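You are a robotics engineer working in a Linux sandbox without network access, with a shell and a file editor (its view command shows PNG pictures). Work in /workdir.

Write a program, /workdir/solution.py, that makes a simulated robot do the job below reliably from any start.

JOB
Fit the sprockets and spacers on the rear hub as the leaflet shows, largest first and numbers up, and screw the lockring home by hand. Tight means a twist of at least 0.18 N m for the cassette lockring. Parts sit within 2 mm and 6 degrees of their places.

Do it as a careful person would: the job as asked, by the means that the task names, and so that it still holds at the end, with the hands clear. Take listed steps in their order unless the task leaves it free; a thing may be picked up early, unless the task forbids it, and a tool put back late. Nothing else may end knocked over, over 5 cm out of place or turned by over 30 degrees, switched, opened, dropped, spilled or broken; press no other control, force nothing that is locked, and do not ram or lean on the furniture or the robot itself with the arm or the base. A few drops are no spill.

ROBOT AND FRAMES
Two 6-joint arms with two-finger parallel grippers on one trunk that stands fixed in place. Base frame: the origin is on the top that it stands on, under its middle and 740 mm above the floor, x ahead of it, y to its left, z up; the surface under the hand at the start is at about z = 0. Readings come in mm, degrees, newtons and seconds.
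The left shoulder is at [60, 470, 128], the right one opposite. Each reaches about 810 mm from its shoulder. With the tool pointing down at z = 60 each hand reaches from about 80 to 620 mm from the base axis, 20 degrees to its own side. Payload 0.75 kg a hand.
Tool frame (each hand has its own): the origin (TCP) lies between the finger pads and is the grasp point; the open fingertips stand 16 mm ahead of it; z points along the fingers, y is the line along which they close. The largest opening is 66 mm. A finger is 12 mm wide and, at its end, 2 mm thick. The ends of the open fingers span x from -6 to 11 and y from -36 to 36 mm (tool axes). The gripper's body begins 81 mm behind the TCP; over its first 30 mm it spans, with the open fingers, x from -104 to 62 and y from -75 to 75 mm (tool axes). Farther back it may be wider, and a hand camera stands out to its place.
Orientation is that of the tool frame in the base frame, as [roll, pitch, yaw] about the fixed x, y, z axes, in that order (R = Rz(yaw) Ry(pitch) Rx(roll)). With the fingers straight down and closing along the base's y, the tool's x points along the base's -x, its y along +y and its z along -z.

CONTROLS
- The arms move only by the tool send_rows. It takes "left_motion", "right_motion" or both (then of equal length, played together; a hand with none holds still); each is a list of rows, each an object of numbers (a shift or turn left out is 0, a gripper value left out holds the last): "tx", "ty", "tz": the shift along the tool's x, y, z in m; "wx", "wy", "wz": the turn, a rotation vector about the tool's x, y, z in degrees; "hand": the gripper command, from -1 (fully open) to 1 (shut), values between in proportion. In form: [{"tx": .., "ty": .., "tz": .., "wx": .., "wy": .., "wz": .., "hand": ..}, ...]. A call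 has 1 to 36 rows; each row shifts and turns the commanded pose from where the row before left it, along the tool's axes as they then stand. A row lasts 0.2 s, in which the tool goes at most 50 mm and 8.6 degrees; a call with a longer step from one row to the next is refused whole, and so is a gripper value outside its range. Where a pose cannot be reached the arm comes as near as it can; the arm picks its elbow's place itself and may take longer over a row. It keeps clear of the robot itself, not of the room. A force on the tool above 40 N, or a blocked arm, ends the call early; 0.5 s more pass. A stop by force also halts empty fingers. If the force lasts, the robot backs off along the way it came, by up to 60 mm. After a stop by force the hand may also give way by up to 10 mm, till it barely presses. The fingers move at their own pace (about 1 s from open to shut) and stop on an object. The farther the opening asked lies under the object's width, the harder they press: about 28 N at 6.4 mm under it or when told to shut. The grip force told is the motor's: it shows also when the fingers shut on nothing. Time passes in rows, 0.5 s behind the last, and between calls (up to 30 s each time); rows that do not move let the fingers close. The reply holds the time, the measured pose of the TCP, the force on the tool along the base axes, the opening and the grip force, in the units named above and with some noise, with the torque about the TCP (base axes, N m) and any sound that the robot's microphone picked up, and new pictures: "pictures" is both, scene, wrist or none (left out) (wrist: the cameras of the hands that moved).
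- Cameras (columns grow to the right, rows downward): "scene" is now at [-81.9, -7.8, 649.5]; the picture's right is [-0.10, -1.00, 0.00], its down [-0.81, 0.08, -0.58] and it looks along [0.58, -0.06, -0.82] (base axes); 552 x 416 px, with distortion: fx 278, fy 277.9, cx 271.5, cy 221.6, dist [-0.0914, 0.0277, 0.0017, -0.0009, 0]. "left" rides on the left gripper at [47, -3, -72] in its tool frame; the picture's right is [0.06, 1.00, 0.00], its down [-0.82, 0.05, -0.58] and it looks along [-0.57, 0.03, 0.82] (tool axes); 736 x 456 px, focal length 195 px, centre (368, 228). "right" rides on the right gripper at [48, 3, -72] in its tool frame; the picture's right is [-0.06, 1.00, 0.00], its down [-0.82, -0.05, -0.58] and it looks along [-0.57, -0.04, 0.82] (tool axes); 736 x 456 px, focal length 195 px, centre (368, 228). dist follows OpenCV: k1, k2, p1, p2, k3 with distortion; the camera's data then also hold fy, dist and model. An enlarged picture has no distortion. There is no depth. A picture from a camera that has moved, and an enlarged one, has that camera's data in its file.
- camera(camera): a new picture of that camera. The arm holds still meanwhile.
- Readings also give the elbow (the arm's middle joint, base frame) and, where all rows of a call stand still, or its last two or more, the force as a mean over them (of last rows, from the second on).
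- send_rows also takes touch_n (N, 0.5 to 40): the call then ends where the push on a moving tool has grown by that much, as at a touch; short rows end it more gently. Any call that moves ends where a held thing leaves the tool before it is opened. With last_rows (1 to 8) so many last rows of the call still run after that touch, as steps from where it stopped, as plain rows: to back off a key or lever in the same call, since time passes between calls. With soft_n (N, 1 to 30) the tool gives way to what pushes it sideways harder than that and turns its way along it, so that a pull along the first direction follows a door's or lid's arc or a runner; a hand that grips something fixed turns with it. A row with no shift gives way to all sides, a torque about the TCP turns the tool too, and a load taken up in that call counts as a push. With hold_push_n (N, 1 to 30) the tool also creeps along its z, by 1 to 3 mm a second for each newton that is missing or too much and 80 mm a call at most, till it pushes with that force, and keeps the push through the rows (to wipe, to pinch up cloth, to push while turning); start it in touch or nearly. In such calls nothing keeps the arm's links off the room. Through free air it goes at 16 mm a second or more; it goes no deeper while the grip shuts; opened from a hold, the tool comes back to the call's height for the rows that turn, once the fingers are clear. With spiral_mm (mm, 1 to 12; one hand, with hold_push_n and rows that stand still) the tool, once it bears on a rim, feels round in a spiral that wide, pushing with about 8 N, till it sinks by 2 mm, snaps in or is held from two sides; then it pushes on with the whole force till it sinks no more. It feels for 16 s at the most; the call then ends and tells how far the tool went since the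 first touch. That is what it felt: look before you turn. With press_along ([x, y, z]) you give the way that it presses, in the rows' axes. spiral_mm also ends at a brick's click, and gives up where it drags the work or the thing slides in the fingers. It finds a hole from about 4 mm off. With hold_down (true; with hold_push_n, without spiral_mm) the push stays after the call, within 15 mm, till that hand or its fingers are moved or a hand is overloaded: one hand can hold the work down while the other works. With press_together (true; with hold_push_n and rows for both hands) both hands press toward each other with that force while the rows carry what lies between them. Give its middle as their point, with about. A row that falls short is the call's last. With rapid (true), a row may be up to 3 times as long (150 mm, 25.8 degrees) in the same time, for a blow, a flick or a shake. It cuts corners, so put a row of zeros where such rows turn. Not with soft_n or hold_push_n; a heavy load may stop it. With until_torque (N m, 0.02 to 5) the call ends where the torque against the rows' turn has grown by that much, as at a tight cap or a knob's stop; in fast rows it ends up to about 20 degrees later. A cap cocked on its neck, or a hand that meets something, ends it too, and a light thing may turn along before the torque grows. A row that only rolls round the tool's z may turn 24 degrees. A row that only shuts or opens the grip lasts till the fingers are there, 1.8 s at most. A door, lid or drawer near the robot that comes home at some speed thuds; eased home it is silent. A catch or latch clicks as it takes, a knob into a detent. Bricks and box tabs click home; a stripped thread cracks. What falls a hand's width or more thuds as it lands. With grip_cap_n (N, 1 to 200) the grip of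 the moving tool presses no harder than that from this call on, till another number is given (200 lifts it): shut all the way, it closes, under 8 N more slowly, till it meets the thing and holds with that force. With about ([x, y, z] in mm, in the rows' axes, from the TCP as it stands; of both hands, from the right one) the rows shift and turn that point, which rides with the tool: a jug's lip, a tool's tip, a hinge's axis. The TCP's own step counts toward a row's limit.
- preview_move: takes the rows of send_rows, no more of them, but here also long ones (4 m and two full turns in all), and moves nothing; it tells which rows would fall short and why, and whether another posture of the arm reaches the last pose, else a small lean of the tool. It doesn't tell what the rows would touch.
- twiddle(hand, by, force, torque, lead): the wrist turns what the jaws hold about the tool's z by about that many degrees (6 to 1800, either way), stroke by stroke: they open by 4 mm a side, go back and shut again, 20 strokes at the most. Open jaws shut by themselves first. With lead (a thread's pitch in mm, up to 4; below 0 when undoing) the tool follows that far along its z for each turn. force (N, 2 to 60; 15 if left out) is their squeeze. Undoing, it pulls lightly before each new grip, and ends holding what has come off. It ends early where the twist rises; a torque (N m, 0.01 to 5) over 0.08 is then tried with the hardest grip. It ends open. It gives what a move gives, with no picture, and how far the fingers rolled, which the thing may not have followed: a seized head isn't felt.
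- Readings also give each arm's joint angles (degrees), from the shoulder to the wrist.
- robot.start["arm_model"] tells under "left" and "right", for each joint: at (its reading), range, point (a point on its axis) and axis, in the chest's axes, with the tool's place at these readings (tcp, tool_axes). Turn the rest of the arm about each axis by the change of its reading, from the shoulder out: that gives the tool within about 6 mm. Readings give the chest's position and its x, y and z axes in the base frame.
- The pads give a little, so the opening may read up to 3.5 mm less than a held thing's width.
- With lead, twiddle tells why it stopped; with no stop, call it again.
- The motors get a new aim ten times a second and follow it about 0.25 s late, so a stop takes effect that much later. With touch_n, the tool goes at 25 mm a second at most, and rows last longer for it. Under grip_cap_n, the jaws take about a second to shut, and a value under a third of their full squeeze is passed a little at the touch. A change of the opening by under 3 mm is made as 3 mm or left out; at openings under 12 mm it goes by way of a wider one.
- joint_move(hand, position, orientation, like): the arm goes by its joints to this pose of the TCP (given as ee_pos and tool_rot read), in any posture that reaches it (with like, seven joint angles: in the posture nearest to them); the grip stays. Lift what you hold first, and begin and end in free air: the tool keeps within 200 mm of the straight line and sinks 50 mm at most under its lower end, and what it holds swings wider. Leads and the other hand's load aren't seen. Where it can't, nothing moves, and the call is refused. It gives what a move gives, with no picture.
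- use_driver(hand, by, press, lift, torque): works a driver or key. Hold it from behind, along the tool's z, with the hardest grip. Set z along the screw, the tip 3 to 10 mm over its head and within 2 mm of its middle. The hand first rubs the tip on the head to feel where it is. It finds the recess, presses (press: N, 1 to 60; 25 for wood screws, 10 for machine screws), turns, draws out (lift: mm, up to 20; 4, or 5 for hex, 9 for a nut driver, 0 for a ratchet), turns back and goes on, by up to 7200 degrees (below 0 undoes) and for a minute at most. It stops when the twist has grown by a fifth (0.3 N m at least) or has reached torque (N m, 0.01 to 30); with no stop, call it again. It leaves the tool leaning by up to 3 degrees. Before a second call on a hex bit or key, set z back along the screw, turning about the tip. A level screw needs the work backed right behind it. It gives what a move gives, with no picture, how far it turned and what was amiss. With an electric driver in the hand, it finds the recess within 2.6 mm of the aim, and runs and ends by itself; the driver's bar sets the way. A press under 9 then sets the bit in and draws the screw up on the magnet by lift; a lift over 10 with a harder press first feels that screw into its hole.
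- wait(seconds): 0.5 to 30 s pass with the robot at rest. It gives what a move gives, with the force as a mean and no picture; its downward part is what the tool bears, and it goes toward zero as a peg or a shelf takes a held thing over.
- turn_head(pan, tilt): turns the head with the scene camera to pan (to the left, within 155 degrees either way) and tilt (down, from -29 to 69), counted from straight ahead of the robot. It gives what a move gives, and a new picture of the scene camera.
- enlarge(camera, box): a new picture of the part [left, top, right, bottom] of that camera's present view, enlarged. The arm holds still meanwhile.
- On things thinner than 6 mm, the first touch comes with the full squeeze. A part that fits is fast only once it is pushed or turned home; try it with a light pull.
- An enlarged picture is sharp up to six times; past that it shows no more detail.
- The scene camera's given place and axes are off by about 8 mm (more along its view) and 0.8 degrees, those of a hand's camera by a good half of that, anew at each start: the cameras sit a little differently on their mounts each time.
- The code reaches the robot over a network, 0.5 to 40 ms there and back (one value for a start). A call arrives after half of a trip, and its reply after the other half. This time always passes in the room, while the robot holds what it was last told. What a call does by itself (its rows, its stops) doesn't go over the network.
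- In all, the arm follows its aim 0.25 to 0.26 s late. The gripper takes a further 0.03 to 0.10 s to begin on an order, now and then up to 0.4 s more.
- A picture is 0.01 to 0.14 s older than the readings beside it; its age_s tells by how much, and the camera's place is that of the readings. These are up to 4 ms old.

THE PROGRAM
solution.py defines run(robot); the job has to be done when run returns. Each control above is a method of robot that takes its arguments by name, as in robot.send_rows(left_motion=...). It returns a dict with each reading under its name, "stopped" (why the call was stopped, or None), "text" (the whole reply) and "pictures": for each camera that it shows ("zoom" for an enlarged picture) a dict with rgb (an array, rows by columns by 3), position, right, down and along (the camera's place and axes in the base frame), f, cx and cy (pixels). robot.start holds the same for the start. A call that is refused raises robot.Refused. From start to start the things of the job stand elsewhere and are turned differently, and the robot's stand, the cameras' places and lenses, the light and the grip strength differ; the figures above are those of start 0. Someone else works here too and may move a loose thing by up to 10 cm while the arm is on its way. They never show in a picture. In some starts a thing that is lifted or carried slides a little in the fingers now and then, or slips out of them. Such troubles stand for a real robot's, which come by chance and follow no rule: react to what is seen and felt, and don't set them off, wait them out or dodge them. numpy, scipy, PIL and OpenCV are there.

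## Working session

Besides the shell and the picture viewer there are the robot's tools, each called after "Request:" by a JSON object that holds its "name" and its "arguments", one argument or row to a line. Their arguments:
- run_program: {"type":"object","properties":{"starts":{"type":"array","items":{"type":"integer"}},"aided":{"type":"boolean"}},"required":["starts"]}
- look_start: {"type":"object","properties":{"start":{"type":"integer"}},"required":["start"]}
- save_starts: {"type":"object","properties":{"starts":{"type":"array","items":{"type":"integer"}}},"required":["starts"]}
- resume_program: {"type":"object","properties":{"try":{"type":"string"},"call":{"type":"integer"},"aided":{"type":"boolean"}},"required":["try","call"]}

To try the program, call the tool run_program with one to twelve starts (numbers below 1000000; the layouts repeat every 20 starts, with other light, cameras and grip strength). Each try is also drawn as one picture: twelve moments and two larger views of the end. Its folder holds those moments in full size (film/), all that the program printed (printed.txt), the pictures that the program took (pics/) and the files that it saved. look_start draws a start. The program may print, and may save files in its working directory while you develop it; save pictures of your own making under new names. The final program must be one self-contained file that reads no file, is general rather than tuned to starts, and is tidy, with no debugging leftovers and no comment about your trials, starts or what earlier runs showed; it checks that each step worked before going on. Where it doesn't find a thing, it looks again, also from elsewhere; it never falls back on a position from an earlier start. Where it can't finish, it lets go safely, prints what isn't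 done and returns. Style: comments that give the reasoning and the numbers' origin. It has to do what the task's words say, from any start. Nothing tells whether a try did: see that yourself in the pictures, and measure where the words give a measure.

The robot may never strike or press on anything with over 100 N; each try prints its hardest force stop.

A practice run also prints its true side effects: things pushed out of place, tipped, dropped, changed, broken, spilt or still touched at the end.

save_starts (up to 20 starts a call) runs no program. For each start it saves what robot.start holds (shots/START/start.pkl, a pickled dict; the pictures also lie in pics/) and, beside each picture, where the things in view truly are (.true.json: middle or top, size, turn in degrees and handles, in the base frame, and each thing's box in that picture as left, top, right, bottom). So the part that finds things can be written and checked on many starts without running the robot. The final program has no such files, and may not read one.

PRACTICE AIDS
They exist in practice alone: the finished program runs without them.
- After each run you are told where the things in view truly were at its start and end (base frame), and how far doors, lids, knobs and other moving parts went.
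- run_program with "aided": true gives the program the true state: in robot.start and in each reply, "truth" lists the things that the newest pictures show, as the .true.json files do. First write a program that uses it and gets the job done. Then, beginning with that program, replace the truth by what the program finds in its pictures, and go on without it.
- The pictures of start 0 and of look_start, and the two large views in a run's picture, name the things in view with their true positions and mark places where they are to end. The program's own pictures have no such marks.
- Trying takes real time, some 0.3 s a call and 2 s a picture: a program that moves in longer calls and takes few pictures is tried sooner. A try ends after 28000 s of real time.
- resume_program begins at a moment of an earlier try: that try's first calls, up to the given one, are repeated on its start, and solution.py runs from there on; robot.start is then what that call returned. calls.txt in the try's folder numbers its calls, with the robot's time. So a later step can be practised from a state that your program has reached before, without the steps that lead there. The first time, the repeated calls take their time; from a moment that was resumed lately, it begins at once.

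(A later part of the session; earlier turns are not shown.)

View /tmp/a.png

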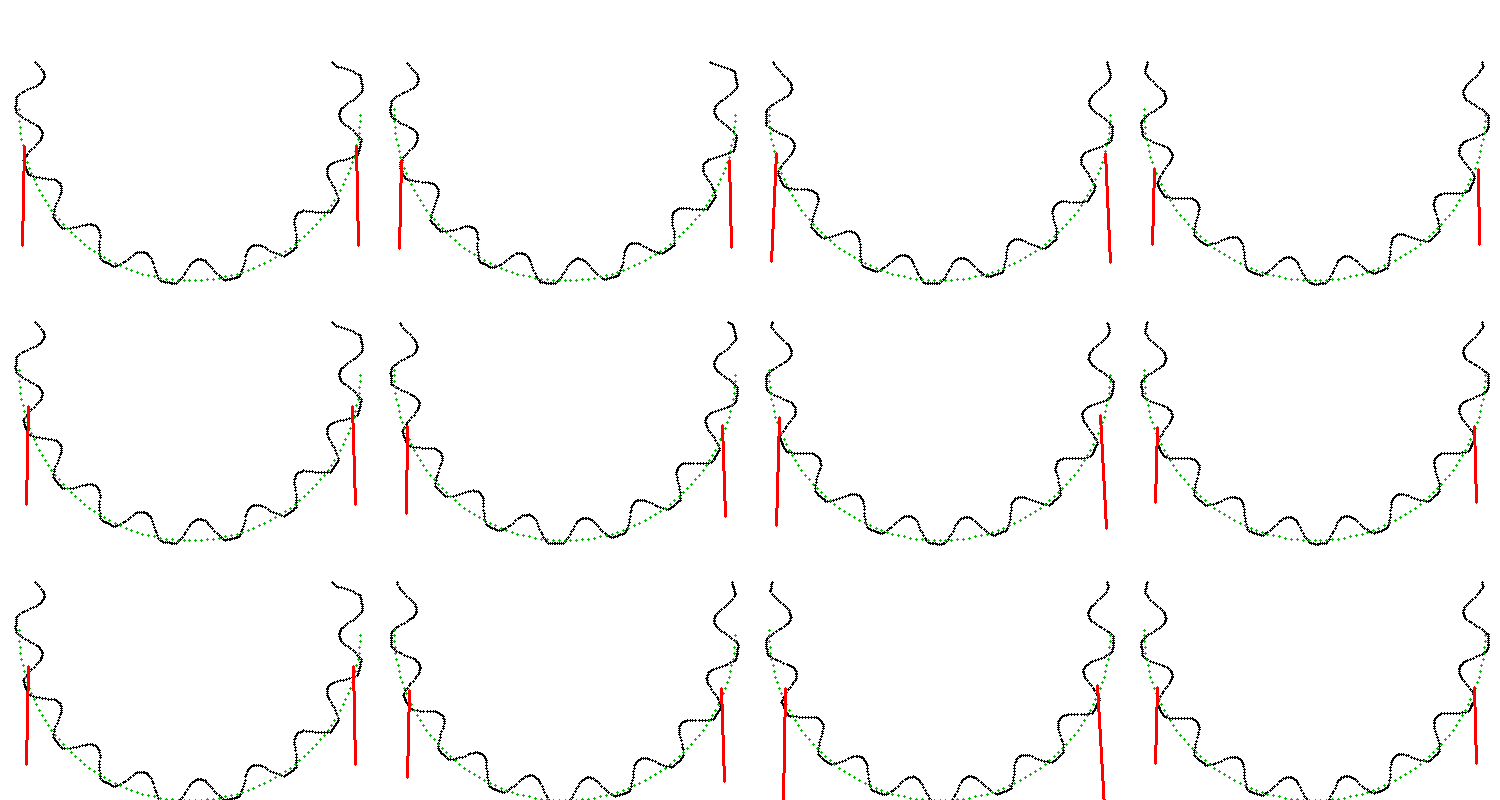

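```bash
cd /workdir && ls && wc -l src/*.py dev/*.py && cat build.sh && cat src/a_geom.py src/b_vision.py
```

```text
__pycache__
build.sh
dev
pics
runs
shots
solution.py
src
start0
    81 src/a_geom.py
   206 src/b_vision.py
   262 src/c_arm.py
   104 src/d_models.py
    61 src/e_cal.py
    53 src/f_work.py
    30 src/g_job.py
   113 dev/ba.py
    48 dev/base.py
    49 dev/base2.py
    67 dev/board0.py
    53 dev/dims.py
    22 dev/e1.py
    34 dev/e2.py
    46 dev/e3.py
    50 dev/e4.py
    28 dev/e5.py
    54 dev/finger.py
    39 dev/finger2.py
    39 dev/fitarm.py
    15 dev/hubprof.py
    36 dev/kin.py
    31 dev/log.py
    11 dev/mont.py
    20 dev/rl.py
    16 dev/show.py
    37 dev/stations.py
    10 dev/t1.py
    16 dev/t2.py
    13 dev/t3.py
    11 dev/t4.py
    56 dev/vis.py
    20 dev/x1.py
    27 dev/x2.py
     9 dev/x3.py
    33 dev/x4.py
    21 dev/x5.py
    23 dev/x6.py
    75 dev/x7.py
    78 dev/x8.py
  1997 total
#!/bin/bash
# build.sh xN [run state-name]
cd /workdir; cat src/[a-z]_*.py dev/log.py dev/$1.py > solution.py
if [ -n "$2" ]; then python3 - $2 $3 <<'P'
import sys,pickle,glob,base64
d=glob.glob('/workdir/runs/%s*'%sys.argv[1])[0]
L,N=pickle.load(open(d+'/log.pkl','rb'))
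i,t,k=[n for n in N if n[1]=='state' and n[2]['name']==sys.argv[2]][-1]
open('/workdir/solution.py','a').write('\nSTATE = %r\n'%base64.b64encode(pickle.dumps(k)))
print(d,'own call',i,'of',len(L)-1, 'clock', L[i][2].get('clock'))
P
fi
python3 -m py_compile solution.py
import cv2
import numpy as np
from scipy.optimize import least_squares
from scipy.spatial.transform import Rotation

DEG = np.pi / 180
UP = np.array([0.0, 0.0, 1.0])


# ---------------------------------------------------------------------------
# Poses: 4 x 4 matrices in mm.  A twist is a shift and a rotation vector (rad).
# ---------------------------------------------------------------------------

def turn(vector):
    return cv2.Rodrigues(np.asarray(vector, float))[0]


def turn_vector(matrix):
    return Rotation.from_matrix(matrix).as_rotvec()


def pose(place=(0, 0, 0), axes=None):
    T = np.eye(4)
    T[:3, 3] = place
    if axes is not None:
        T[:3, :3] = axes
    return T


def flat_pose(x, y, z, yaw=0.0):
    return pose((x, y, z), turn(UP * yaw))


def inverse(T):
    return pose(-T[:3, :3].T @ T[:3, 3], T[:3, :3].T)


def apply(T, points):
    return np.asarray(points) @ T[:3, :3].T + T[:3, 3]


def nudged(T, twist):
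    """T moved by a twist in its own axes."""
    return T @ pose(twist[:3], turn(twist[3:]))


def twist_between(A, B):
    """The twist that nudges A into B."""
    D = inverse(A) @ B
    return np.r_[D[:3, 3], turn_vector(D[:3, :3])]


def raised(T, height):
    return pose(UP * height) @ T


def nearest_rotation(columns):
    U, _, V = np.linalg.svd(np.array(columns, float).T)
    return U @ V


def yaw_of(T):
    return np.arctan2(T[1, 0] - T[0, 1], T[0, 0] + T[1, 1])


def tilt_of(T):
    return np.arccos(np.clip(T[2, 2], -1, 1))


def wrapped(angle, period=2 * np.pi):
    return (angle + period / 2) % period - period / 2


def spread(mm, degrees):
    """Six standard deviations of a twist."""
    return np.r_[np.broadcast_to(mm, 3), np.broadcast_to(degrees, 3) * DEG]


def polar(radius, angle):
    return np.stack([radius * np.cos(angle), radius * np.sin(angle)], -1)


# ---------------------------------------------------------------------------
# Pictures and edge fitting
# ---------------------------------------------------------------------------

def blueness(rgb):
    return 4 * (rgb[..., 2] - rgb[..., 0]) / (rgb.sum(-1) + 40)


def woodiness(rgb):
    return (rgb[..., 0] - rgb[..., 2] + 0.3 * rgb[..., 1]) / 130


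def redness(rgb):
    return 3 * (rgb[..., 0] - rgb[..., 1]) / (rgb.sum(-1) + 40)


def brightness(rgb):
    return np.sqrt(np.maximum(rgb.mean(-1), 0)) / 8


def darkness(rgb):
    return -brightness(rgb)


class Edges:
    """Points on a thing's edges, in its own frame.

    `along` is the edge's direction, with the thing on its left as seen from the
    camera.  `tint` is a colour measure that is higher on the thing than beside
    it, or None where that depends on the background.  `wall` is how far the
    side goes down from the edge: where the side shows, its foot is the outline.
    """

    def __init__(self, points, along, tint=None, wall=0.0):
        self.points = np.array(points, float)
        self.along = along / np.linalg.norm(along, axis=1, keepdims=True)
        self.tint, self.wall = tint, wall

    def outline(self, eye):
        """The points that make the outline for a camera at `eye`."""
        if not self.wall:
            return self.points
        shows = np.sum(np.cross(self.along, UP) * (eye - self.points), 1) > 0
        return self.points - np.outer(shows, UP * self.wall)


def circle(radius, z, count, centre=(0, 0), hole=False, **looks):
    angle = np.arange(count) * 2 * np.pi / count
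    along = np.c_[-np.sin(angle), np.cos(angle), 0 * angle]
    return Edges(np.c_[polar(radius, angle) + centre, z + 0 * angle], -along if hole else along, **looks)


def polygon(corners, z, step, margin, **looks):
    """The sides of a counter-clockwise polygon, short of its corners by `margin`."""
    corners = np.c_[corners, np.full(len(corners), z)]
    points, along = [], []
    for a, b in zip(corners, np.roll(corners, -1, 0)):
        length = np.linalg.norm(b - a)
        for t in np.linspace(margin, length - margin, max(2, round(length / step))):
            points.append(a + (b - a) * t / length)
            along.append(b - a)
    return Edges(points, np.array(along), **looks)


def rectangle(x, y):
    return np.array([(-x, -y), (x, -y), (x, y), (-x, y)])


def merged(edges):
    return Edges(np.vstack([e.points for e in edges]), np.vstack([e.along for e in edges]),
                 edges[0].tint, edges[0].wall)


class View:
    """A picture, with the pose of its camera in the frame of the board."""

    def __init__(self, picture, camera):
        self.rgb = np.asarray(picture["rgb"], np.float32)
        self.camera, self.focal = camera, picture["f"]
        self.centre = np.array([picture["cx"], picture["cy"]]) - 0.5
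        self.size = np.array(self.rgb.shape[1::-1])
        self.hidden = np.zeros(self.rgb.shape[:2], np.float32)
        self.blurred = {}

    def pixels(self, in_camera):
        return self.centre + self.focal * in_camera[..., :2] / np.maximum(in_camera[..., 2:], 1.0)

    def project(self, points):
        return self.pixels(apply(inverse(self.camera), points))

    def scale(self, point):
        """Pixels per mm at a point."""
        return self.focal / max(apply(inverse(self.camera), point)[2], 20.0)

    @staticmethod
    def sample(image, pixels):
        flat = pixels.reshape(-1, 2).astype(np.float32)
        rows = np.vstack([flat, np.zeros((-len(flat) % 4096, 2), np.float32)]).reshape(-1, 4096, 2)
        values = cv2.remap(image, rows, None, cv2.INTER_LINEAR, borderMode=cv2.BORDER_REPLICATE)
        return values.reshape(-1, *image.shape[2:])[:len(flat)].reshape(pixels.shape[:-1] + image.shape[2:])

    def colour(self, pixels, blur=0.8):
        if blur not in self.blurred:
            self.blurred[blur] = cv2.GaussianBlur(self.rgb, (0, 0), blur)
        return self.sample(self.blurred[blur], pixels)

    def shows(self, pixels, margin=2.0):
        inside = np.all((pixels > margin) & (pixels < self.size - 1 - margin), -1)
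        return inside & (self.sample(self.hidden, pixels) < 0.01)

    def hide(self, corners):
        """Leave out what lies behind the convex body with these corners."""
        hull = cv2.convexHull(np.clip(self.project(corners), -9000, 9000).astype(np.int32))
        cv2.fillConvexPoly(self.hidden, hull, 1.0)

    def trace(self, points, along, poses):
        """Pixels and outward normals of edge points, for one pose or a stack of them."""
        T = inverse(self.camera) @ poses
        axes = np.swapaxes(T[..., :3, :3], -1, -2)
        in_camera = points @ axes + T[..., None, :3, 3]
        pixels = self.pixels(in_camera)
        way = self.pixels(in_camera + 0.01 * along @ axes) - pixels
        normals = way[..., ::-1] * [-1, 1] / (np.linalg.norm(way, axis=-1, keepdims=True) + 1e-12)
        return pixels, normals, self.shows(pixels) & (in_camera[..., 2] > 15)

    def match(self, edges, T, reach):
        """For each edge point, the likeliest colour step within `reach` pixels across it."""
        points = edges.outline(apply(inverse(T), self.camera[:3, 3]))
        pixels, normals, visible = self.trace(points, edges.along, T)
        points, pixels, normals = points[visible], pixels[visible], normals[visible]
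        if not len(points):
            return points, pixels, normals, 0
        across = np.arange(-np.ceil(reach) - 1, np.ceil(reach) + 1.1, 0.5)
        line = pixels[:, None] + across[:, None] * normals[:, None]
        colours = self.colour(line)
        step = np.linalg.norm(colours[:, 2:] - colours[:, :-2], axis=2)
        before, here, after = step[:, :-2], step[:, 1:-1], step[:, 2:]
        peak = (here >= before) & (here >= after) & (here > 4) & self.shows(line[:, 2:-2])
        merit = np.sqrt(here)
        if edges.tint:
            tint = edges.tint(colours)
            merit = np.sqrt(np.clip(tint[:, :-4] - tint[:, 4:], 0, None))
            peak &= merit > 0.2
        merit = peak * merit * np.exp(-0.5 * (across[2:-2] / reach) ** 2)
        best = np.arange(len(points)), merit.argmax(1)
        curve = np.minimum(before[best] - 2 * here[best] + after[best], -1e-6)
        shift = across[best[1] + 2] + 0.25 * (before[best] - after[best]) / curve
        found = peak[best]
        return points[found], (pixels + shift[:, None] * normals)[found], normals[found], len(points)

    def score(self, shape, poses, slack):
        """How well each of many poses puts the shape on colour steps, give or take `slack` pixels."""
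        total = 0.0
        for edges in shape:
            points = edges.outline(apply(inverse(poses[len(poses) // 2]), self.camera[:3, 3]))
            pixels, normals, visible = self.trace(points, edges.along, poses)
            blur = round(max(1.0, slack / 2))
            inner, outer = (self.colour(pixels + side * slack * normals, blur) for side in (-1, 1))
            if edges.tint:
                step = edges.tint(inner) - edges.tint(outer)
            else:
                step = np.linalg.norm(inner - outer, axis=-1) / 150
            total = total + np.sum(visible * np.clip(step, -0.1, 0.5), -1)
        return total


class Fit:
    """The pose at which a shape's edges meet those in the pictures.

    `sights` pairs views with shapes (lists of Edges), `doubt` is the spread of
    the guess and `reaches` the narrowing search, in mm.  `share` is the part of
    the visible points that found their edge, `weight` the information matrix.
    """

    def __init__(self, sights, guess, doubt, reaches, start=None):
        T = guess if start is None else start
        for reach in reaches:
            matches, self.visible = [], 0
            for view, shape in sights:
                span = np.clip(reach * view.scale(T[:3, 3]), 2.0, 40.0)
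                for edges in shape:
                    *match, visible = view.match(edges, T, span)
                    matches.append((view, max(0.4, 0.2 * span), *match))
                    self.visible += visible
            for _ in range(4):
                self.weight, self.found = np.zeros((6, 6)), 0
                pull = twist_between(guess, T) / doubt ** 2
                for view, noise, points, pixels, normals in matches:
                    to_camera = inverse(view.camera) @ T
                    seen = apply(to_camera, points)
                    miss = np.sum((view.pixels(seen) - pixels) * normals, 1)
                    slope = np.c_[normals, -np.sum(normals * seen[:, :2], 1) / seen[:, 2]]
                    slope = (slope * view.focal / seen[:, 2:]) @ to_camera[:3, :3]
                    slope = np.c_[slope, np.cross(points, slope)]
                    # Neighbouring points err alike, so each counts as no better than a pixel.
                    trust = 1 / (1 + (miss / noise) ** 2) ** 2 / max(1.0, noise) ** 2
                    self.weight += slope.T @ (slope * trust[:, None])
                    pull += slope.T @ (miss * trust)
                    self.found += np.sum(np.abs(miss) < 0.8)
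                T = nudged(T, -np.linalg.solve(self.weight + np.diag(doubt ** -2.0), pull))
        self.pose = T
        self.share = self.found / max(self.visible, 1)
        values, vectors = np.linalg.eigh(self.weight)
        self.root = np.sqrt(np.maximum(values, 0))[:, None] * vectors.T
```

```bash
cd /workdir && cat src/c_arm.py
```

```text
# ---------------------------------------------------------------------------
# The arms
# ---------------------------------------------------------------------------

class Trouble(Exception):
    """A step did not work out."""


# A finger in the tool's frame, with y counted from its pad: two convex bodies round it.
FINGER_BODIES = [
    np.array([(9, -1, 17), (-2.5, -1, 17), (9, 3, 17), (-2.5, 3, 17),
              (19, 2, -35), (-21, 2, -35), (19, 26, -35), (-21, 26, -35)]),
    np.array([(x, y, z) for x in (-24, 24) for y in (-8, 47) for z in (-35, -62)])]


def hand_axes(heading, lean, camera_ahead):
    """Tool axes with the fingers leaning by `lean` from straight down toward `heading`.

    They close across the heading.  The camera is on the side that they lean
    toward (it then looks nearly straight down), or on the other.
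    """
    down = np.diag([1.0, -1.0, -1.0]) if camera_ahead else np.diag([-1.0, 1.0, -1.0])
    return turn(UP * heading) @ turn([0, -lean, 0]) @ down


def camera_pose(picture):
    return pose(picture["position"], nearest_rotation([picture[k] for k in ("right", "down", "along")]))


class Arm:
    """One arm: its joints as they read, where the hand then truly is, and its moves.

    The true hand is found by a calibration of 16 numbers: the zero of each joint,
    the camera's seat, and the place and turn of the board against the base.
    """

    JOINTS = [0, 1, 3, 4, 5, 6]  # the third reading belongs to no joint
    DOUBT = np.r_[np.array([1, 1, 1, 3, 3, 4]) * DEG, spread((4, 4, 8), 0.5), [20, 20, 1.5, 0.06]]
    # Friction leaves each moving joint this far behind its command (measured).
    LAG = np.array([0.12, 0.6, 0.28, 0.1, 0.1, 0.06]) * DEG

    def __init__(self, robot, side):
        self.robot, self.side = robot, side
        start = robot.start
        model = start["arm_model"][side]
        chest = pose(start["chest position"], nearest_rotation(start["chest axes"]))
        self.q0 = np.array(model["at"])[self.JOINTS] * DEG
        self.limits = np.array(model["range"])[self.JOINTS] * DEG
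        self.pivots = apply(chest, np.array(model["point"])[self.JOINTS])
        self.axes = np.array(model["axis"])[self.JOINTS] @ chest[:3, :3].T
        self.axes /= np.linalg.norm(self.axes, axis=1, keepdims=True)
        self.tool0 = chest @ pose(model["tcp"], nearest_rotation(model["tool_axes"]))
        self.board = np.eye(4)
        self.calibration = np.zeros(len(self.DOUBT))
        self.board_fits = []
        self.bias = np.zeros(3)
        self.take(start)
        self.lens = {key: start["pictures"][side][key] for key in ("f", "cx", "cy")}
        self.lens["size"] = np.array(start["pictures"][side]["rgb"].shape[1::-1])
        self.mount = inverse(self.chain(self.q)[0]) @ camera_pose(start["pictures"][side])
        self.aim = self.q.copy()  # the command, as far as it is known

    # Kinematics

    def chain(self, q):
        """The tool's pose in the base frame, and its Jacobian."""
        T, axes, pivots = np.eye(4), [], []
        for axis, pivot, angle in zip(self.axes, self.pivots, q - self.q0):
            axes.append(T[:3, :3] @ axis)
            pivots.append(apply(T, pivot))
            R = turn(axis * angle)
            T = T @ pose(pivot - R @ pivot, R)
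        T = T @ self.tool0
        return T, np.vstack([np.cross(axes, T[:3, 3] - pivots).T, np.transpose(axes)])

    def tool(self, q=None, calibration=None):
        """The true pose of the tool in the frame of the board."""
        q = self.q if q is None else q
        c = self.calibration if calibration is None else calibration
        return inverse(self.board @ flat_pose(*c[12:])) @ self.chain(q + c[:6])[0]

    def seat(self, calibration=None):
        """The true pose of the camera in the tool's frame."""
        c = self.calibration if calibration is None else calibration
        return nudged(self.mount, c[6:12])

    def solve(self, goal, q, true=True):
        """Joint readings near q that put the tool at `goal`, or None."""
        lever = np.array([1, 1, 1, 200, 200, 200])
        if true:
            goal = self.board @ flat_pose(*self.calibration[12:]) @ goal
        for _ in range(50):
            T, jacobian = self.chain(q + true * self.calibration[:6])
            miss = lever * np.r_[goal[:3, 3] - T[:3, 3], turn_vector(goal[:3, :3] @ T[:3, :3].T)]
            if np.linalg.norm(miss) < 0.005:
                return q
            jacobian = jacobian * lever[:, None]
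            step = np.linalg.solve(jacobian.T @ jacobian + np.eye(6), jacobian.T @ miss)
            q = q + step * min(1.0, 0.3 / np.abs(step).max())
        return None

    def room(self, q):
        """How far the joints are from a limit, a stretched elbow or a straight wrist."""
        if q is None:
            return -np.inf
        return min(np.min(q - self.limits[:, 0]) - 2 * DEG, np.min(self.limits[:, 1] - q) - 2 * DEG,
                   q[2] - 24 * DEG, 158 * DEG - q[2], q[4] - 14 * DEG)

    def posture(self, goal):
        """The elbow-up posture for a pose, or None if there is none."""
        for roll in (0.0, 2.0, -2.0):
            q = self.solve(goal, np.r_[self.q0[0], 0.0, 80 * DEG, 0.0, 80 * DEG, roll])
            if q is not None:
                q[5] = wrapped(q[5])
                return q if self.room(q) > 0 else None
        return None

    def reconcile(self, pairs):
        """Find the camera's told seat, and the constant by which the told tool and camera disagree."""
        rows = np.vstack([np.c_[tool[:3, :3], np.eye(3)] for tool, _ in pairs] + [0.1 * np.eye(6)[3:]])
        shifts = np.concatenate([camera[:3, 3] - tool[:3, 3] for tool, camera in pairs] + [np.zeros(3)])
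        place, self.bias = np.linalg.lstsq(rows, shifts, rcond=None)[0].reshape(2, 3)
        self.mount = pose(place, nearest_rotation(sum(camera[:3, :3].T @ tool[:3, :3] for tool, camera in pairs)))

    def calibrate(self):
        """Fit the calibration to all that the camera has seen of the board and the fingers."""
        def misses(c):
            rows = [c / self.DOUBT]
            for q, camera, root in self.board_fits:
                rows.append(root @ twist_between(np.eye(4), self.tool(q, c) @ self.seat(c) @ inverse(camera)))
            return np.concatenate(rows)
        result = least_squares(misses, self.calibration, x_scale=self.DOUBT, max_nfev=12)
        self.calibration = result.x
        return result.fun[len(self.DOUBT):].reshape(-1, 6)

    # Readings and pictures

    def take(self, reply):
        side = self.side
        axes = Rotation.from_euler("xyz", reply[side + "_tool_rot"], degrees=True).as_matrix()
        q = np.array(reply[side + "_joint angles"])[self.JOINTS] * DEG
        self.reading = pose(reply[side + "_ee_pos"], axes)
        exact = self.solve(pose(self.bias) @ self.reading, q, true=False)
        self.q = q if exact is None else exact  # the pose is told more finely than the joints
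        self.opening = reply[side + "_opening"]
        self.force = np.array(reply[side + "_force"])
        self.reply = reply

    def view(self, picture):
        self.q = self.joints_for(picture, self.q)
        return self.view_from(picture, self.q, self.opening)

    def joints_for(self, picture, near):
        q = self.solve(camera_pose(picture) @ inverse(self.mount), near, true=False)
        return near if q is None else q

    def view_from(self, picture, q, opening):
        view = View(picture, self.tool(q) @ self.seat())
        for side in (-1, 1):
            for body in FINGER_BODIES:
                view.hide(apply(self.tool(q), (body + [0, opening / 2, 0]) * [1, side, 1]))
        return view

    def look(self):
        return self.view(self.robot.camera(camera=self.side)["pictures"][self.side])

    def look_at(self, point, radius):
        """An enlarged picture of a ball round a point."""
        lens, size = self.lens, self.lens["size"]
        x, y, z = apply(inverse(self.tool() @ self.seat()), point)
        if z < 20:
            raise Trouble("the %s camera faces away from what it should see" % self.side)
        centre = np.array([lens["cx"], lens["cy"]]) + lens["f"] * np.array([x, y]) / z
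        # Past six times an enlargement shows no more.
        half = size / 2 * np.clip(2 * radius * lens["f"] * np.linalg.norm([x, y, z]) / z ** 2 / size[1], 1 / 6, 1)
        centre = np.clip(centre, half, size - half)
        box = [int(round(v)) for v in np.r_[centre - half, centre + half]]
        return self.view(self.robot.enlarge(camera=self.side, box=box)["pictures"]["zoom"])

    # Moves

    def send(self, aims, hand=None, rest=2, **options):
        """Command these joint values, a row each, and rest.  Returns why it stopped, or None."""
        rows, before = [], self.chain(self.aim)[0]
        for self.aim in aims:
            after = self.chain(self.aim)[0]
            step = twist_between(before, after) / [1000, 1000, 1000, DEG, DEG, DEG]
            rows.append(dict(zip(("tx", "ty", "tz", "wx", "wy", "wz"), map(float, step))))
            before = after
        rows += [{} for _ in range(rest)]
        if hand is not None:
            rows[0]["hand"] = float(hand)
        for first in range(0, len(rows), 36):
            self.take(self.robot.send_rows(**{self.side + "_motion": rows[first:first + 36]}, **options))
            if self.reply["stopped"]:
                self.aim = self.q.copy()
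                return self.reply["stopped"]
        if np.linalg.norm(twist_between(before, self.chain(self.q)[0])[:3]) > 35:
            self.aim = self.q.copy()
            return "it fell short"
        return None

    def follow(self, path, **options):
        """Take the joints through a path, leading each by its lag."""
        start, aims = self.q, []
        lead = np.clip(self.aim - self.q, -self.LAG, self.LAG)
        for before, q in zip([start] + path, path):
            lead = np.clip(lead + 4 * (q - before), -self.LAG, self.LAG)
            aims.append(q + lead)
        stopped = self.send(aims, **options)
        if stopped:
            raise Trouble("the %s arm was stopped: %s" % (self.side, stopped))
        return lead

    def line(self, goal, speed, q=None):
        """The joint path of a straight move, easing in and out; `speed` in mm a row."""
        q = self.q if q is None else q
        start = self.tool(q)
        twist = twist_between(start, goal)
        length = max(np.linalg.norm(twist[:3]), np.linalg.norm(twist[3:]) * 300)
        count = max(1, int(np.ceil(1.6 * length / speed)))
        path = []
        for t in np.arange(1, count + 1) / count:
            q = self.solve(nudged(start, twist * t * t * (3 - 2 * t)), q)
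            if self.room(q) < -1 * DEG:
                raise Trouble("the %s arm cannot reach that far" % self.side)
            path.append(q)
        return path

    def swing(self, goal, speed=40.0):
        """The path straight through joint space to the joint values `goal`."""
        steps = [self.q + (goal - self.q) * t for t in np.linspace(0, 1, 11)]
        poses = [self.chain(q)[0] for q in steps]
        twists = np.array([twist_between(a, b) for a, b in zip(poses, poses[1:])])
        length = 10 * max(np.linalg.norm(twists[:, :3], axis=1).max(), np.linalg.norm(twists[:, 3:], axis=1).max() * 300)
        count = max(1, int(np.ceil(1.6 * length / speed)))
        return [self.q + (goal - self.q) * t * t * (3 - 2 * t) for t in np.arange(1, count + 1) / count]

    def go(self, path, **options):
        """A move through free air, which also tells how the command lies against the readings."""
        lead = self.follow(path, **options)
        self.aim = self.aim + 0.7 * (self.q + lead - self.aim)

    def move(self, goal, speed=30.0, **options):
        self.go(self.line(goal, speed), **options)

    def grip(self, opening, **options):
        """Ask for an opening in mm; the fingers take a second from open to shut."""
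        hand = np.clip(1 - opening / 33.0, -1, 1)
        return self.send([], hand=hand, rest=4 + int(abs(opening - self.opening) / 13), **options)


    def through(self, poses, **options):
        """Command a row for each pose, whether or not the hand can follow."""
        q, path = self.q, []
        for goal in poses:
            q = self.solve(goal, q)
            if self.room(q) < -1 * DEG:
                raise Trouble("the %s arm cannot reach that far" % self.side)
            path.append(q)
        self.follow(path, **options)
```

```bash
cd /workdir && cat src/d_models.py src/e_cal.py src/f_work.py src/g_job.py
```

```text
# ---------------------------------------------------------------------------
# The work board and the parts, measured in enlarged pictures.  The board's frame
# has its origin under the board's middle, on the table, with x away from the robot.
# ---------------------------------------------------------------------------

BOARD_TOP = 30.0
BOARD_HALF = (130.0, 270.0)
PEG_TOP = 52.0
RIB_TOP = 48.0  # the parts rest on ribs round the pegs
PEGS = [(-80, 89), (-80, 157), (-80, 225), (60, -215), (-65, -115), (55, -110), (-65, -210)]
HUB_PLACE = (30.0, 0.0)
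HUB_TOP = 153.0
SPLINE_PITCH = 40 * DEG

MAT = polygon(rectangle(129.6, 269.6) + (0.3, 0), BOARD_TOP, 5, 5, tint=blueness)
FRAME = polygon(rectangle(49.15, 59.15) + HUB_PLACE, 37.8, 4, 3, tint=lambda rgb: -blueness(rgb))
ROUGH_BOARD = [polygon(rectangle(*BOARD_HALF), BOARD_TOP, 18, 5, tint=blueness),
               merged([circle(13.9, PEG_TOP, 7, peg, tint=woodiness) for peg in PEGS])]


def teeth(count, z, wall):
    """A sprocket's outline, for a 12.7 mm chain, with a gap toward -y."""
    tip = 6.35 / np.sin(np.pi / count) + 1.7

    def outline(u):
        depth = np.interp(np.abs(u - np.round(u)), [0, .06, .12, .18, .25, .32, .38, .44, .5],
                          [5.16, 4.97, 4.57, 3.62, 2.18, 0.93, 0.05, 0, 0])
        return np.c_[polar(tip - depth, (u / count - 0.25) * 2 * np.pi), z + 0 * u]
    u = np.add.outer(np.arange(count), [-.45, -.3, -.2, -.09, 0, .09, .2, .3, .45]).ravel()
    return Edges(outline(u), outline(u + 0.015) - outline(u - 0.015), wall=wall)


def bore(z, wall):
    """The splined bore: nine notches, one toward -y."""
    points, along = [], []
    for notch in np.arange(9) * SPLINE_PITCH - np.pi / 2:
        for radius, degrees in ((17.44, -5), (17.44, 0), (17.44, 5), (16.25, 15), (16.25, 20), (16.25, 25)):
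            points.append(polar(radius, notch + degrees * DEG))
            along.append(polar(1, notch + (degrees - 90) * DEG))
        for side in (-1, 1):
            points.append(polar(16.9, notch + side * 10.1 * DEG))
            along.append(polar(side, notch + side * 10.1 * DEG))
    flat = np.zeros(len(points))
    return Edges(np.c_[points, flat + z], np.c_[along, flat], wall=wall)


# The hub, with its origin in the middle of its top: the nut in the recess, the rim, the spoke holes.
def hexagon(apothem, z, **looks):
    return polygon(polar(apothem / np.cos(30 * DEG), (np.arange(6) * 60 - 90) * DEG), z, 0.8, 0.8, **looks)


NUT = [hexagon(5.65, -2.0), hexagon(6.52, -2.7)]
RIM = [circle(radius, 0, 40) for radius in (14.05, 14.6)]
SPOKE_HOLES = merged([circle(1.27, -39.6, 6, polar(25.03, k * np.pi / 8), tint=brightness) for k in range(16)])

SHAPES = {
    'cluster': [teeth(28, 2.2, 2.2), teeth(21, 12.2, 0), bore(12.2, 0)],
    '17': [teeth(17, 2, 2), bore(2, 0)], '15': [teeth(15, 2, 2), bore(2, 0)], '13': [teeth(13, 2, 2), bore(2, 0)],
    '11': [teeth(11, 5, 2), bore(5, 0)],
    'spacer': [circle(20.85, 2.8, 72, tint=redness, wall=2.8), circle(17.6, 2.8, 72, hole=True, tint=redness, wall=2.8)],
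    'lock': [circle(19.06, 14, 60), circle(10.41, 14, 48, hole=True)],
}


def find_board(picture, distortion):
    """The board's pose in the base frame, to about 15 mm, from the head's camera; or None."""
    cell = 4.0
    x, y = np.meshgrid(np.arange(-100, 800, cell), np.arange(-600, 600, cell), indexing="ij")
    seen = apply(inverse(camera_pose(picture)), np.dstack([x, y, BOARD_TOP + 0 * x]))
    flat = seen[..., :2] / np.maximum(seen[..., 2:], 1.0)
    square = np.minimum(np.sum(flat ** 2, -1, keepdims=True), 2.0)
    view = View(picture, np.eye(4))
    pixels = view.centre + view.focal * flat * (1 + distortion[0] * square + distortion[1] * square ** 2)
    rgb = view.colour(pixels)
    lit = view.shows(pixels) & (rgb.mean(-1) > 35)  # the black arms tell nothing either way
    blue = np.where(lit, np.where(blueness(rgb) > 0.3, 1.0, -1.0), 0.0).astype(np.float32)
    best = (0.0, None)
    u, v = np.meshgrid(*[np.arange(-85, 86) * cell] * 2, indexing="ij")
    for yaw in np.arange(-30, 31, 2) * DEG:
        beyond = np.maximum(np.abs(u * np.cos(yaw) + v * np.sin(yaw)) - BOARD_HALF[0],
                            np.abs(v * np.cos(yaw) - u * np.sin(yaw)) - BOARD_HALF[1])
        band = (-np.sign(beyond) * (np.abs(beyond) < 24)).astype(np.float32)
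        merit = cv2.filter2D(blue, -1, band, borderType=cv2.BORDER_CONSTANT) / np.abs(band).sum()
        at = np.unravel_index(merit.argmax(), merit.shape)
        if merit[at] > best[0]:
            best = (merit[at], flat_pose(x[at], y[at], 0, yaw))
    return best


def fit_board(view, search):
    """Fit the mat and the vise's frame, first trying turns of the camera up to `search` degrees."""
    eye = view.camera[:3, 3]
    far = np.sum(np.cross(FRAME.along, UP) * (eye - FRAME.points), 1) < 0  # the near sides show their foot
    shape = [MAT, Edges(FRAME.points[far], FRAME.along[far], FRAME.tint)]
    view.hide([(HUB_PLACE[0] + x, HUB_PLACE[1] + y, z) for x in (-32, 32) for y in (-32, 32) for z in (40, HUB_TOP)])
    if not search:
        return Fit([(view, shape)], np.eye(4), spread(40, 10), (2, 1, 1))
    steps = np.arange(-search, search + 0.1, 2) * DEG
    poses = np.array([view.camera @ pose((0, 0, z), turn((a, b, c))) @ inverse(view.camera)
                      for z in (-12, 0, 12) for a in steps for b in steps for c in steps])
    starts = poses[np.argsort(-view.score(ROUGH_BOARD, poses, 4.0))[:4]]
    fits = [Fit([(view, shape)], np.eye(4), spread(40, 10), (10, 6, 3, 1, 1), start) for start in starts]
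    return max(fits, key=lambda fit: fit.found)

TIP = 16.0  # the fingertips stand this far ahead of the tool's origin


def tips_at(place, axes):
    """The tool pose that puts the point between the fingertips at `place`."""
    return pose(np.asarray(place, float) - TIP * axes[:, 2], axes)


def azimuth(arm, place):
    x, y = np.asarray(place[:2]) - apply(inverse(arm.board), arm.pivots[0])[:2]
    return np.arctan2(y, x)


def park(arm, ahead=True, **options):
    sign = 1 if arm.side == "left" else -1
    goal = inverse(arm.board) @ pose((270, 280 * sign, 230), hand_axes(-0.1 * sign, 0.35, ahead))
    arm.go(arm.swing(arm.posture(goal)), **options)


STATIONS = [(-70, 120, 230, 10, 0, False), (-90, 170, 140, 60, -15, False), (-60, 110, 200, -60, 5, False),
            (-50, 40, 200, 0, 25, False), (-20, 40, 200, 30, 30, True), (-40, 170, 130, 40, 20, True),
            (20, 170, 140, 70, 0, True)]


def sight(arm, shot, search):
    """What a picture tells of the camera's pose against the board."""
    view = arm.view_from(*shot)
    fit = fit_board(view, search)
    return shot[1], inverse(fit.pose) @ view.camera, fit.root, fit


def refine(arm, shots, pairs):
    """Fit all pictures again from where the calibration now puts them, and the fingers too."""
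    arm.reconcile(pairs)
    shots = [(picture, arm.joints_for(picture, q), opening) for picture, q, opening in shots]
    arm.board_fits = [(shot[1], *fit[1:]) for shot, fit in zip(shots, arm.board_fits)]
    arm.calibrate()
    arm.board_fits = [sight(arm, shot, 0)[:3] for shot in shots]
    misses = arm.calibrate()
    print(arm.side, 'calibrated', np.linalg.norm(misses, axis=1))


def calibrate(arm):
    sign = 1 if arm.side == "left" else -1
    shots, pairs = [], []
    for x, y, z, heading, lean, ahead in STATIONS:
        place = (x, y * sign, z)
        q = arm.posture(tips_at(place, hand_axes(azimuth(arm, place) + sign * heading * DEG, lean * DEG, ahead)))
        if q is None:
            print('no posture', place)
            continue
        arm.go(arm.swing(q))
        picture = arm.robot.camera(camera=arm.side)["pictures"][arm.side]
        pairs.append((arm.reading, camera_pose(picture)))
        arm.view(picture)
        shots.append((picture, arm.q, arm.opening))
        *found, fit = sight(arm, shots[-1], (8, 6, 4, 4, 2, 2, 2)[len(arm.board_fits)])
        arm.board_fits.append(found)
        misses = arm.calibrate()
    refine(arm, shots, pairs)


HUB = NUT + RIM


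def find_hub(view, guess, span):
    for step in (0.3, 0.08):
        steps = np.arange(-span, span + 0.01, step)
        poses = np.array([flat_pose(x, y, 0) @ guess for x in steps for y in steps])
        merit = view.score(HUB, poses, 1.0)
        guess, span = poses[merit.argmax()], 0.4
    return Fit([(view, HUB)], guess, spread((0.3, 0.3, 0.1), (0.01, 0.01, 1)), (0.3, 0.3))


def locate(view, shape, guess, span, turns):
    """Fit a level shape near `guess`, first trying shifts up to `span` mm and these turns."""
    steps = np.arange(-span, span + 0.1, 1.0)
    poses = np.array([flat_pose(x, y, 0) @ guess @ flat_pose(0, 0, 0, a * DEG)
                      for x in steps for y in steps for a in turns])
    best = poses[view.score(shape, poses, max(1.5, 0.6 * view.scale(guess[:3, 3]))).argmax()]
    return Fit([(view, shape)], best, spread((3, 3, 0.7), (0.5, 0.5, 5)), (1.2, 0.7, 0.4, 0.4))


def gripping(point, axes, depth=5.0):
    """The tool pose that has the pads at `point`, `depth` mm behind the fingertips."""
    return pose(np.asarray(point, float) - axes @ [3.0, 0, TIP - depth], axes)


def settle(arm, goal, across=0.8, along=1.2, speed=30.0, tries=4):
    for _ in range(tries):
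        arm.move(goal, speed)
        miss = apply(arm.tool(), (0, 0, TIP)) - apply(goal, (0, 0, TIP))
        if np.linalg.norm(miss[:2]) < across and abs(miss[2]) < along:
            return True
    return False


def best_fit(view, shape, guess, doubt, poses, tries=5):
    """Fit from the guess and, unless that is plainly right, from the likeliest of other poses."""
    reaches = (3, 2, 1.2, 0.7, 0.4, 0.4)
    fits = [Fit([(view, shape)], guess, doubt, reaches)]
    if fits[0].share < 0.7:
        merit = view.score(shape, poses, max(2.0, 0.8 * view.scale(guess[:3, 3])))
        fits += [Fit([(view, shape)], poses[k], doubt, reaches) for k in np.argsort(-merit)[:tries]]
    return max(fits, key=lambda fit: fit.found)


def scattered(centre, doubt, count):
    """Twists, as poses, scattered round the pose `centre`."""
    twists = np.random.default_rng(0).normal(size=(count, 6)) * doubt
    poses = np.tile(np.eye(4), (count, 1, 1))
    poses[:, :3, :3], poses[:, :3, 3] = Rotation.from_rotvec(twists[:, 3:]).as_matrix(), twists[:, :3]
    return centre @ poses @ inverse(centre)


class Part:
    """A ring-shaped part.  Its origin is the middle of its underside.

    `pad` is the point of the tool (x, z) that is brought to `hold`, a point of the part
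    (along the hand's heading, across it, up).  `width` is the opening when it is held.
    """

    def __init__(self, name, shape, radius, seat, side, pad, hold, width, lean, enter):
        self.name, self.shape, self.radius, self.seat, self.side = name, shape, radius, seat, side
        self.pad, self.hold, self.width, self.lean, self.enter = pad, np.array(hold, float), width, lean * DEG, enter
        self.pose = None

    def grip_pose(self, heading):
        axes = hand_axes(heading, self.lean, True)
        point = self.pose[:3, 3] + turn(UP * heading) @ self.hold
        return pose(point - axes @ [self.pad[0], 0, self.pad[1]], axes)


def parts():
    return [
        Part('cluster', SHAPES['cluster'], 59, 122, 'left', (-1.7, 16), (-4.8, 29.9, 8.2), 27, 8, 6),
        Part('spacer', SHAPES['spacer'], 21, 134, 'left', (3, 11), (0, 0, 1.4), 41, 24, 8),
        Part('17', SHAPES['17'], 36, 137, 'right', (9.3, 11), (-13.5, 0, 1), 65, 25, 8),
        Part('spacer', SHAPES['spacer'], 21, 139, 'left', (3, 11), (0, 0, 1.4), 41, 24, 8),
        Part('15', SHAPES['15'], 32, 142, 'right', (3, 11), (0, 0, 1), 62, 28, 6),
        Part('spacer', SHAPES['spacer'], 21, 144, 'left', (3, 11), (0, 0, 1.4), 41, 24, 4),
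        Part('13', SHAPES['13'], 28, 147, 'right', (3, 11), (0, 0, 1), 54, 28, 4),
        Part('11', SHAPES['11'], 24, 149, 'right', (3, 12), (0, 0, 4), 46, 28, 3)]
```

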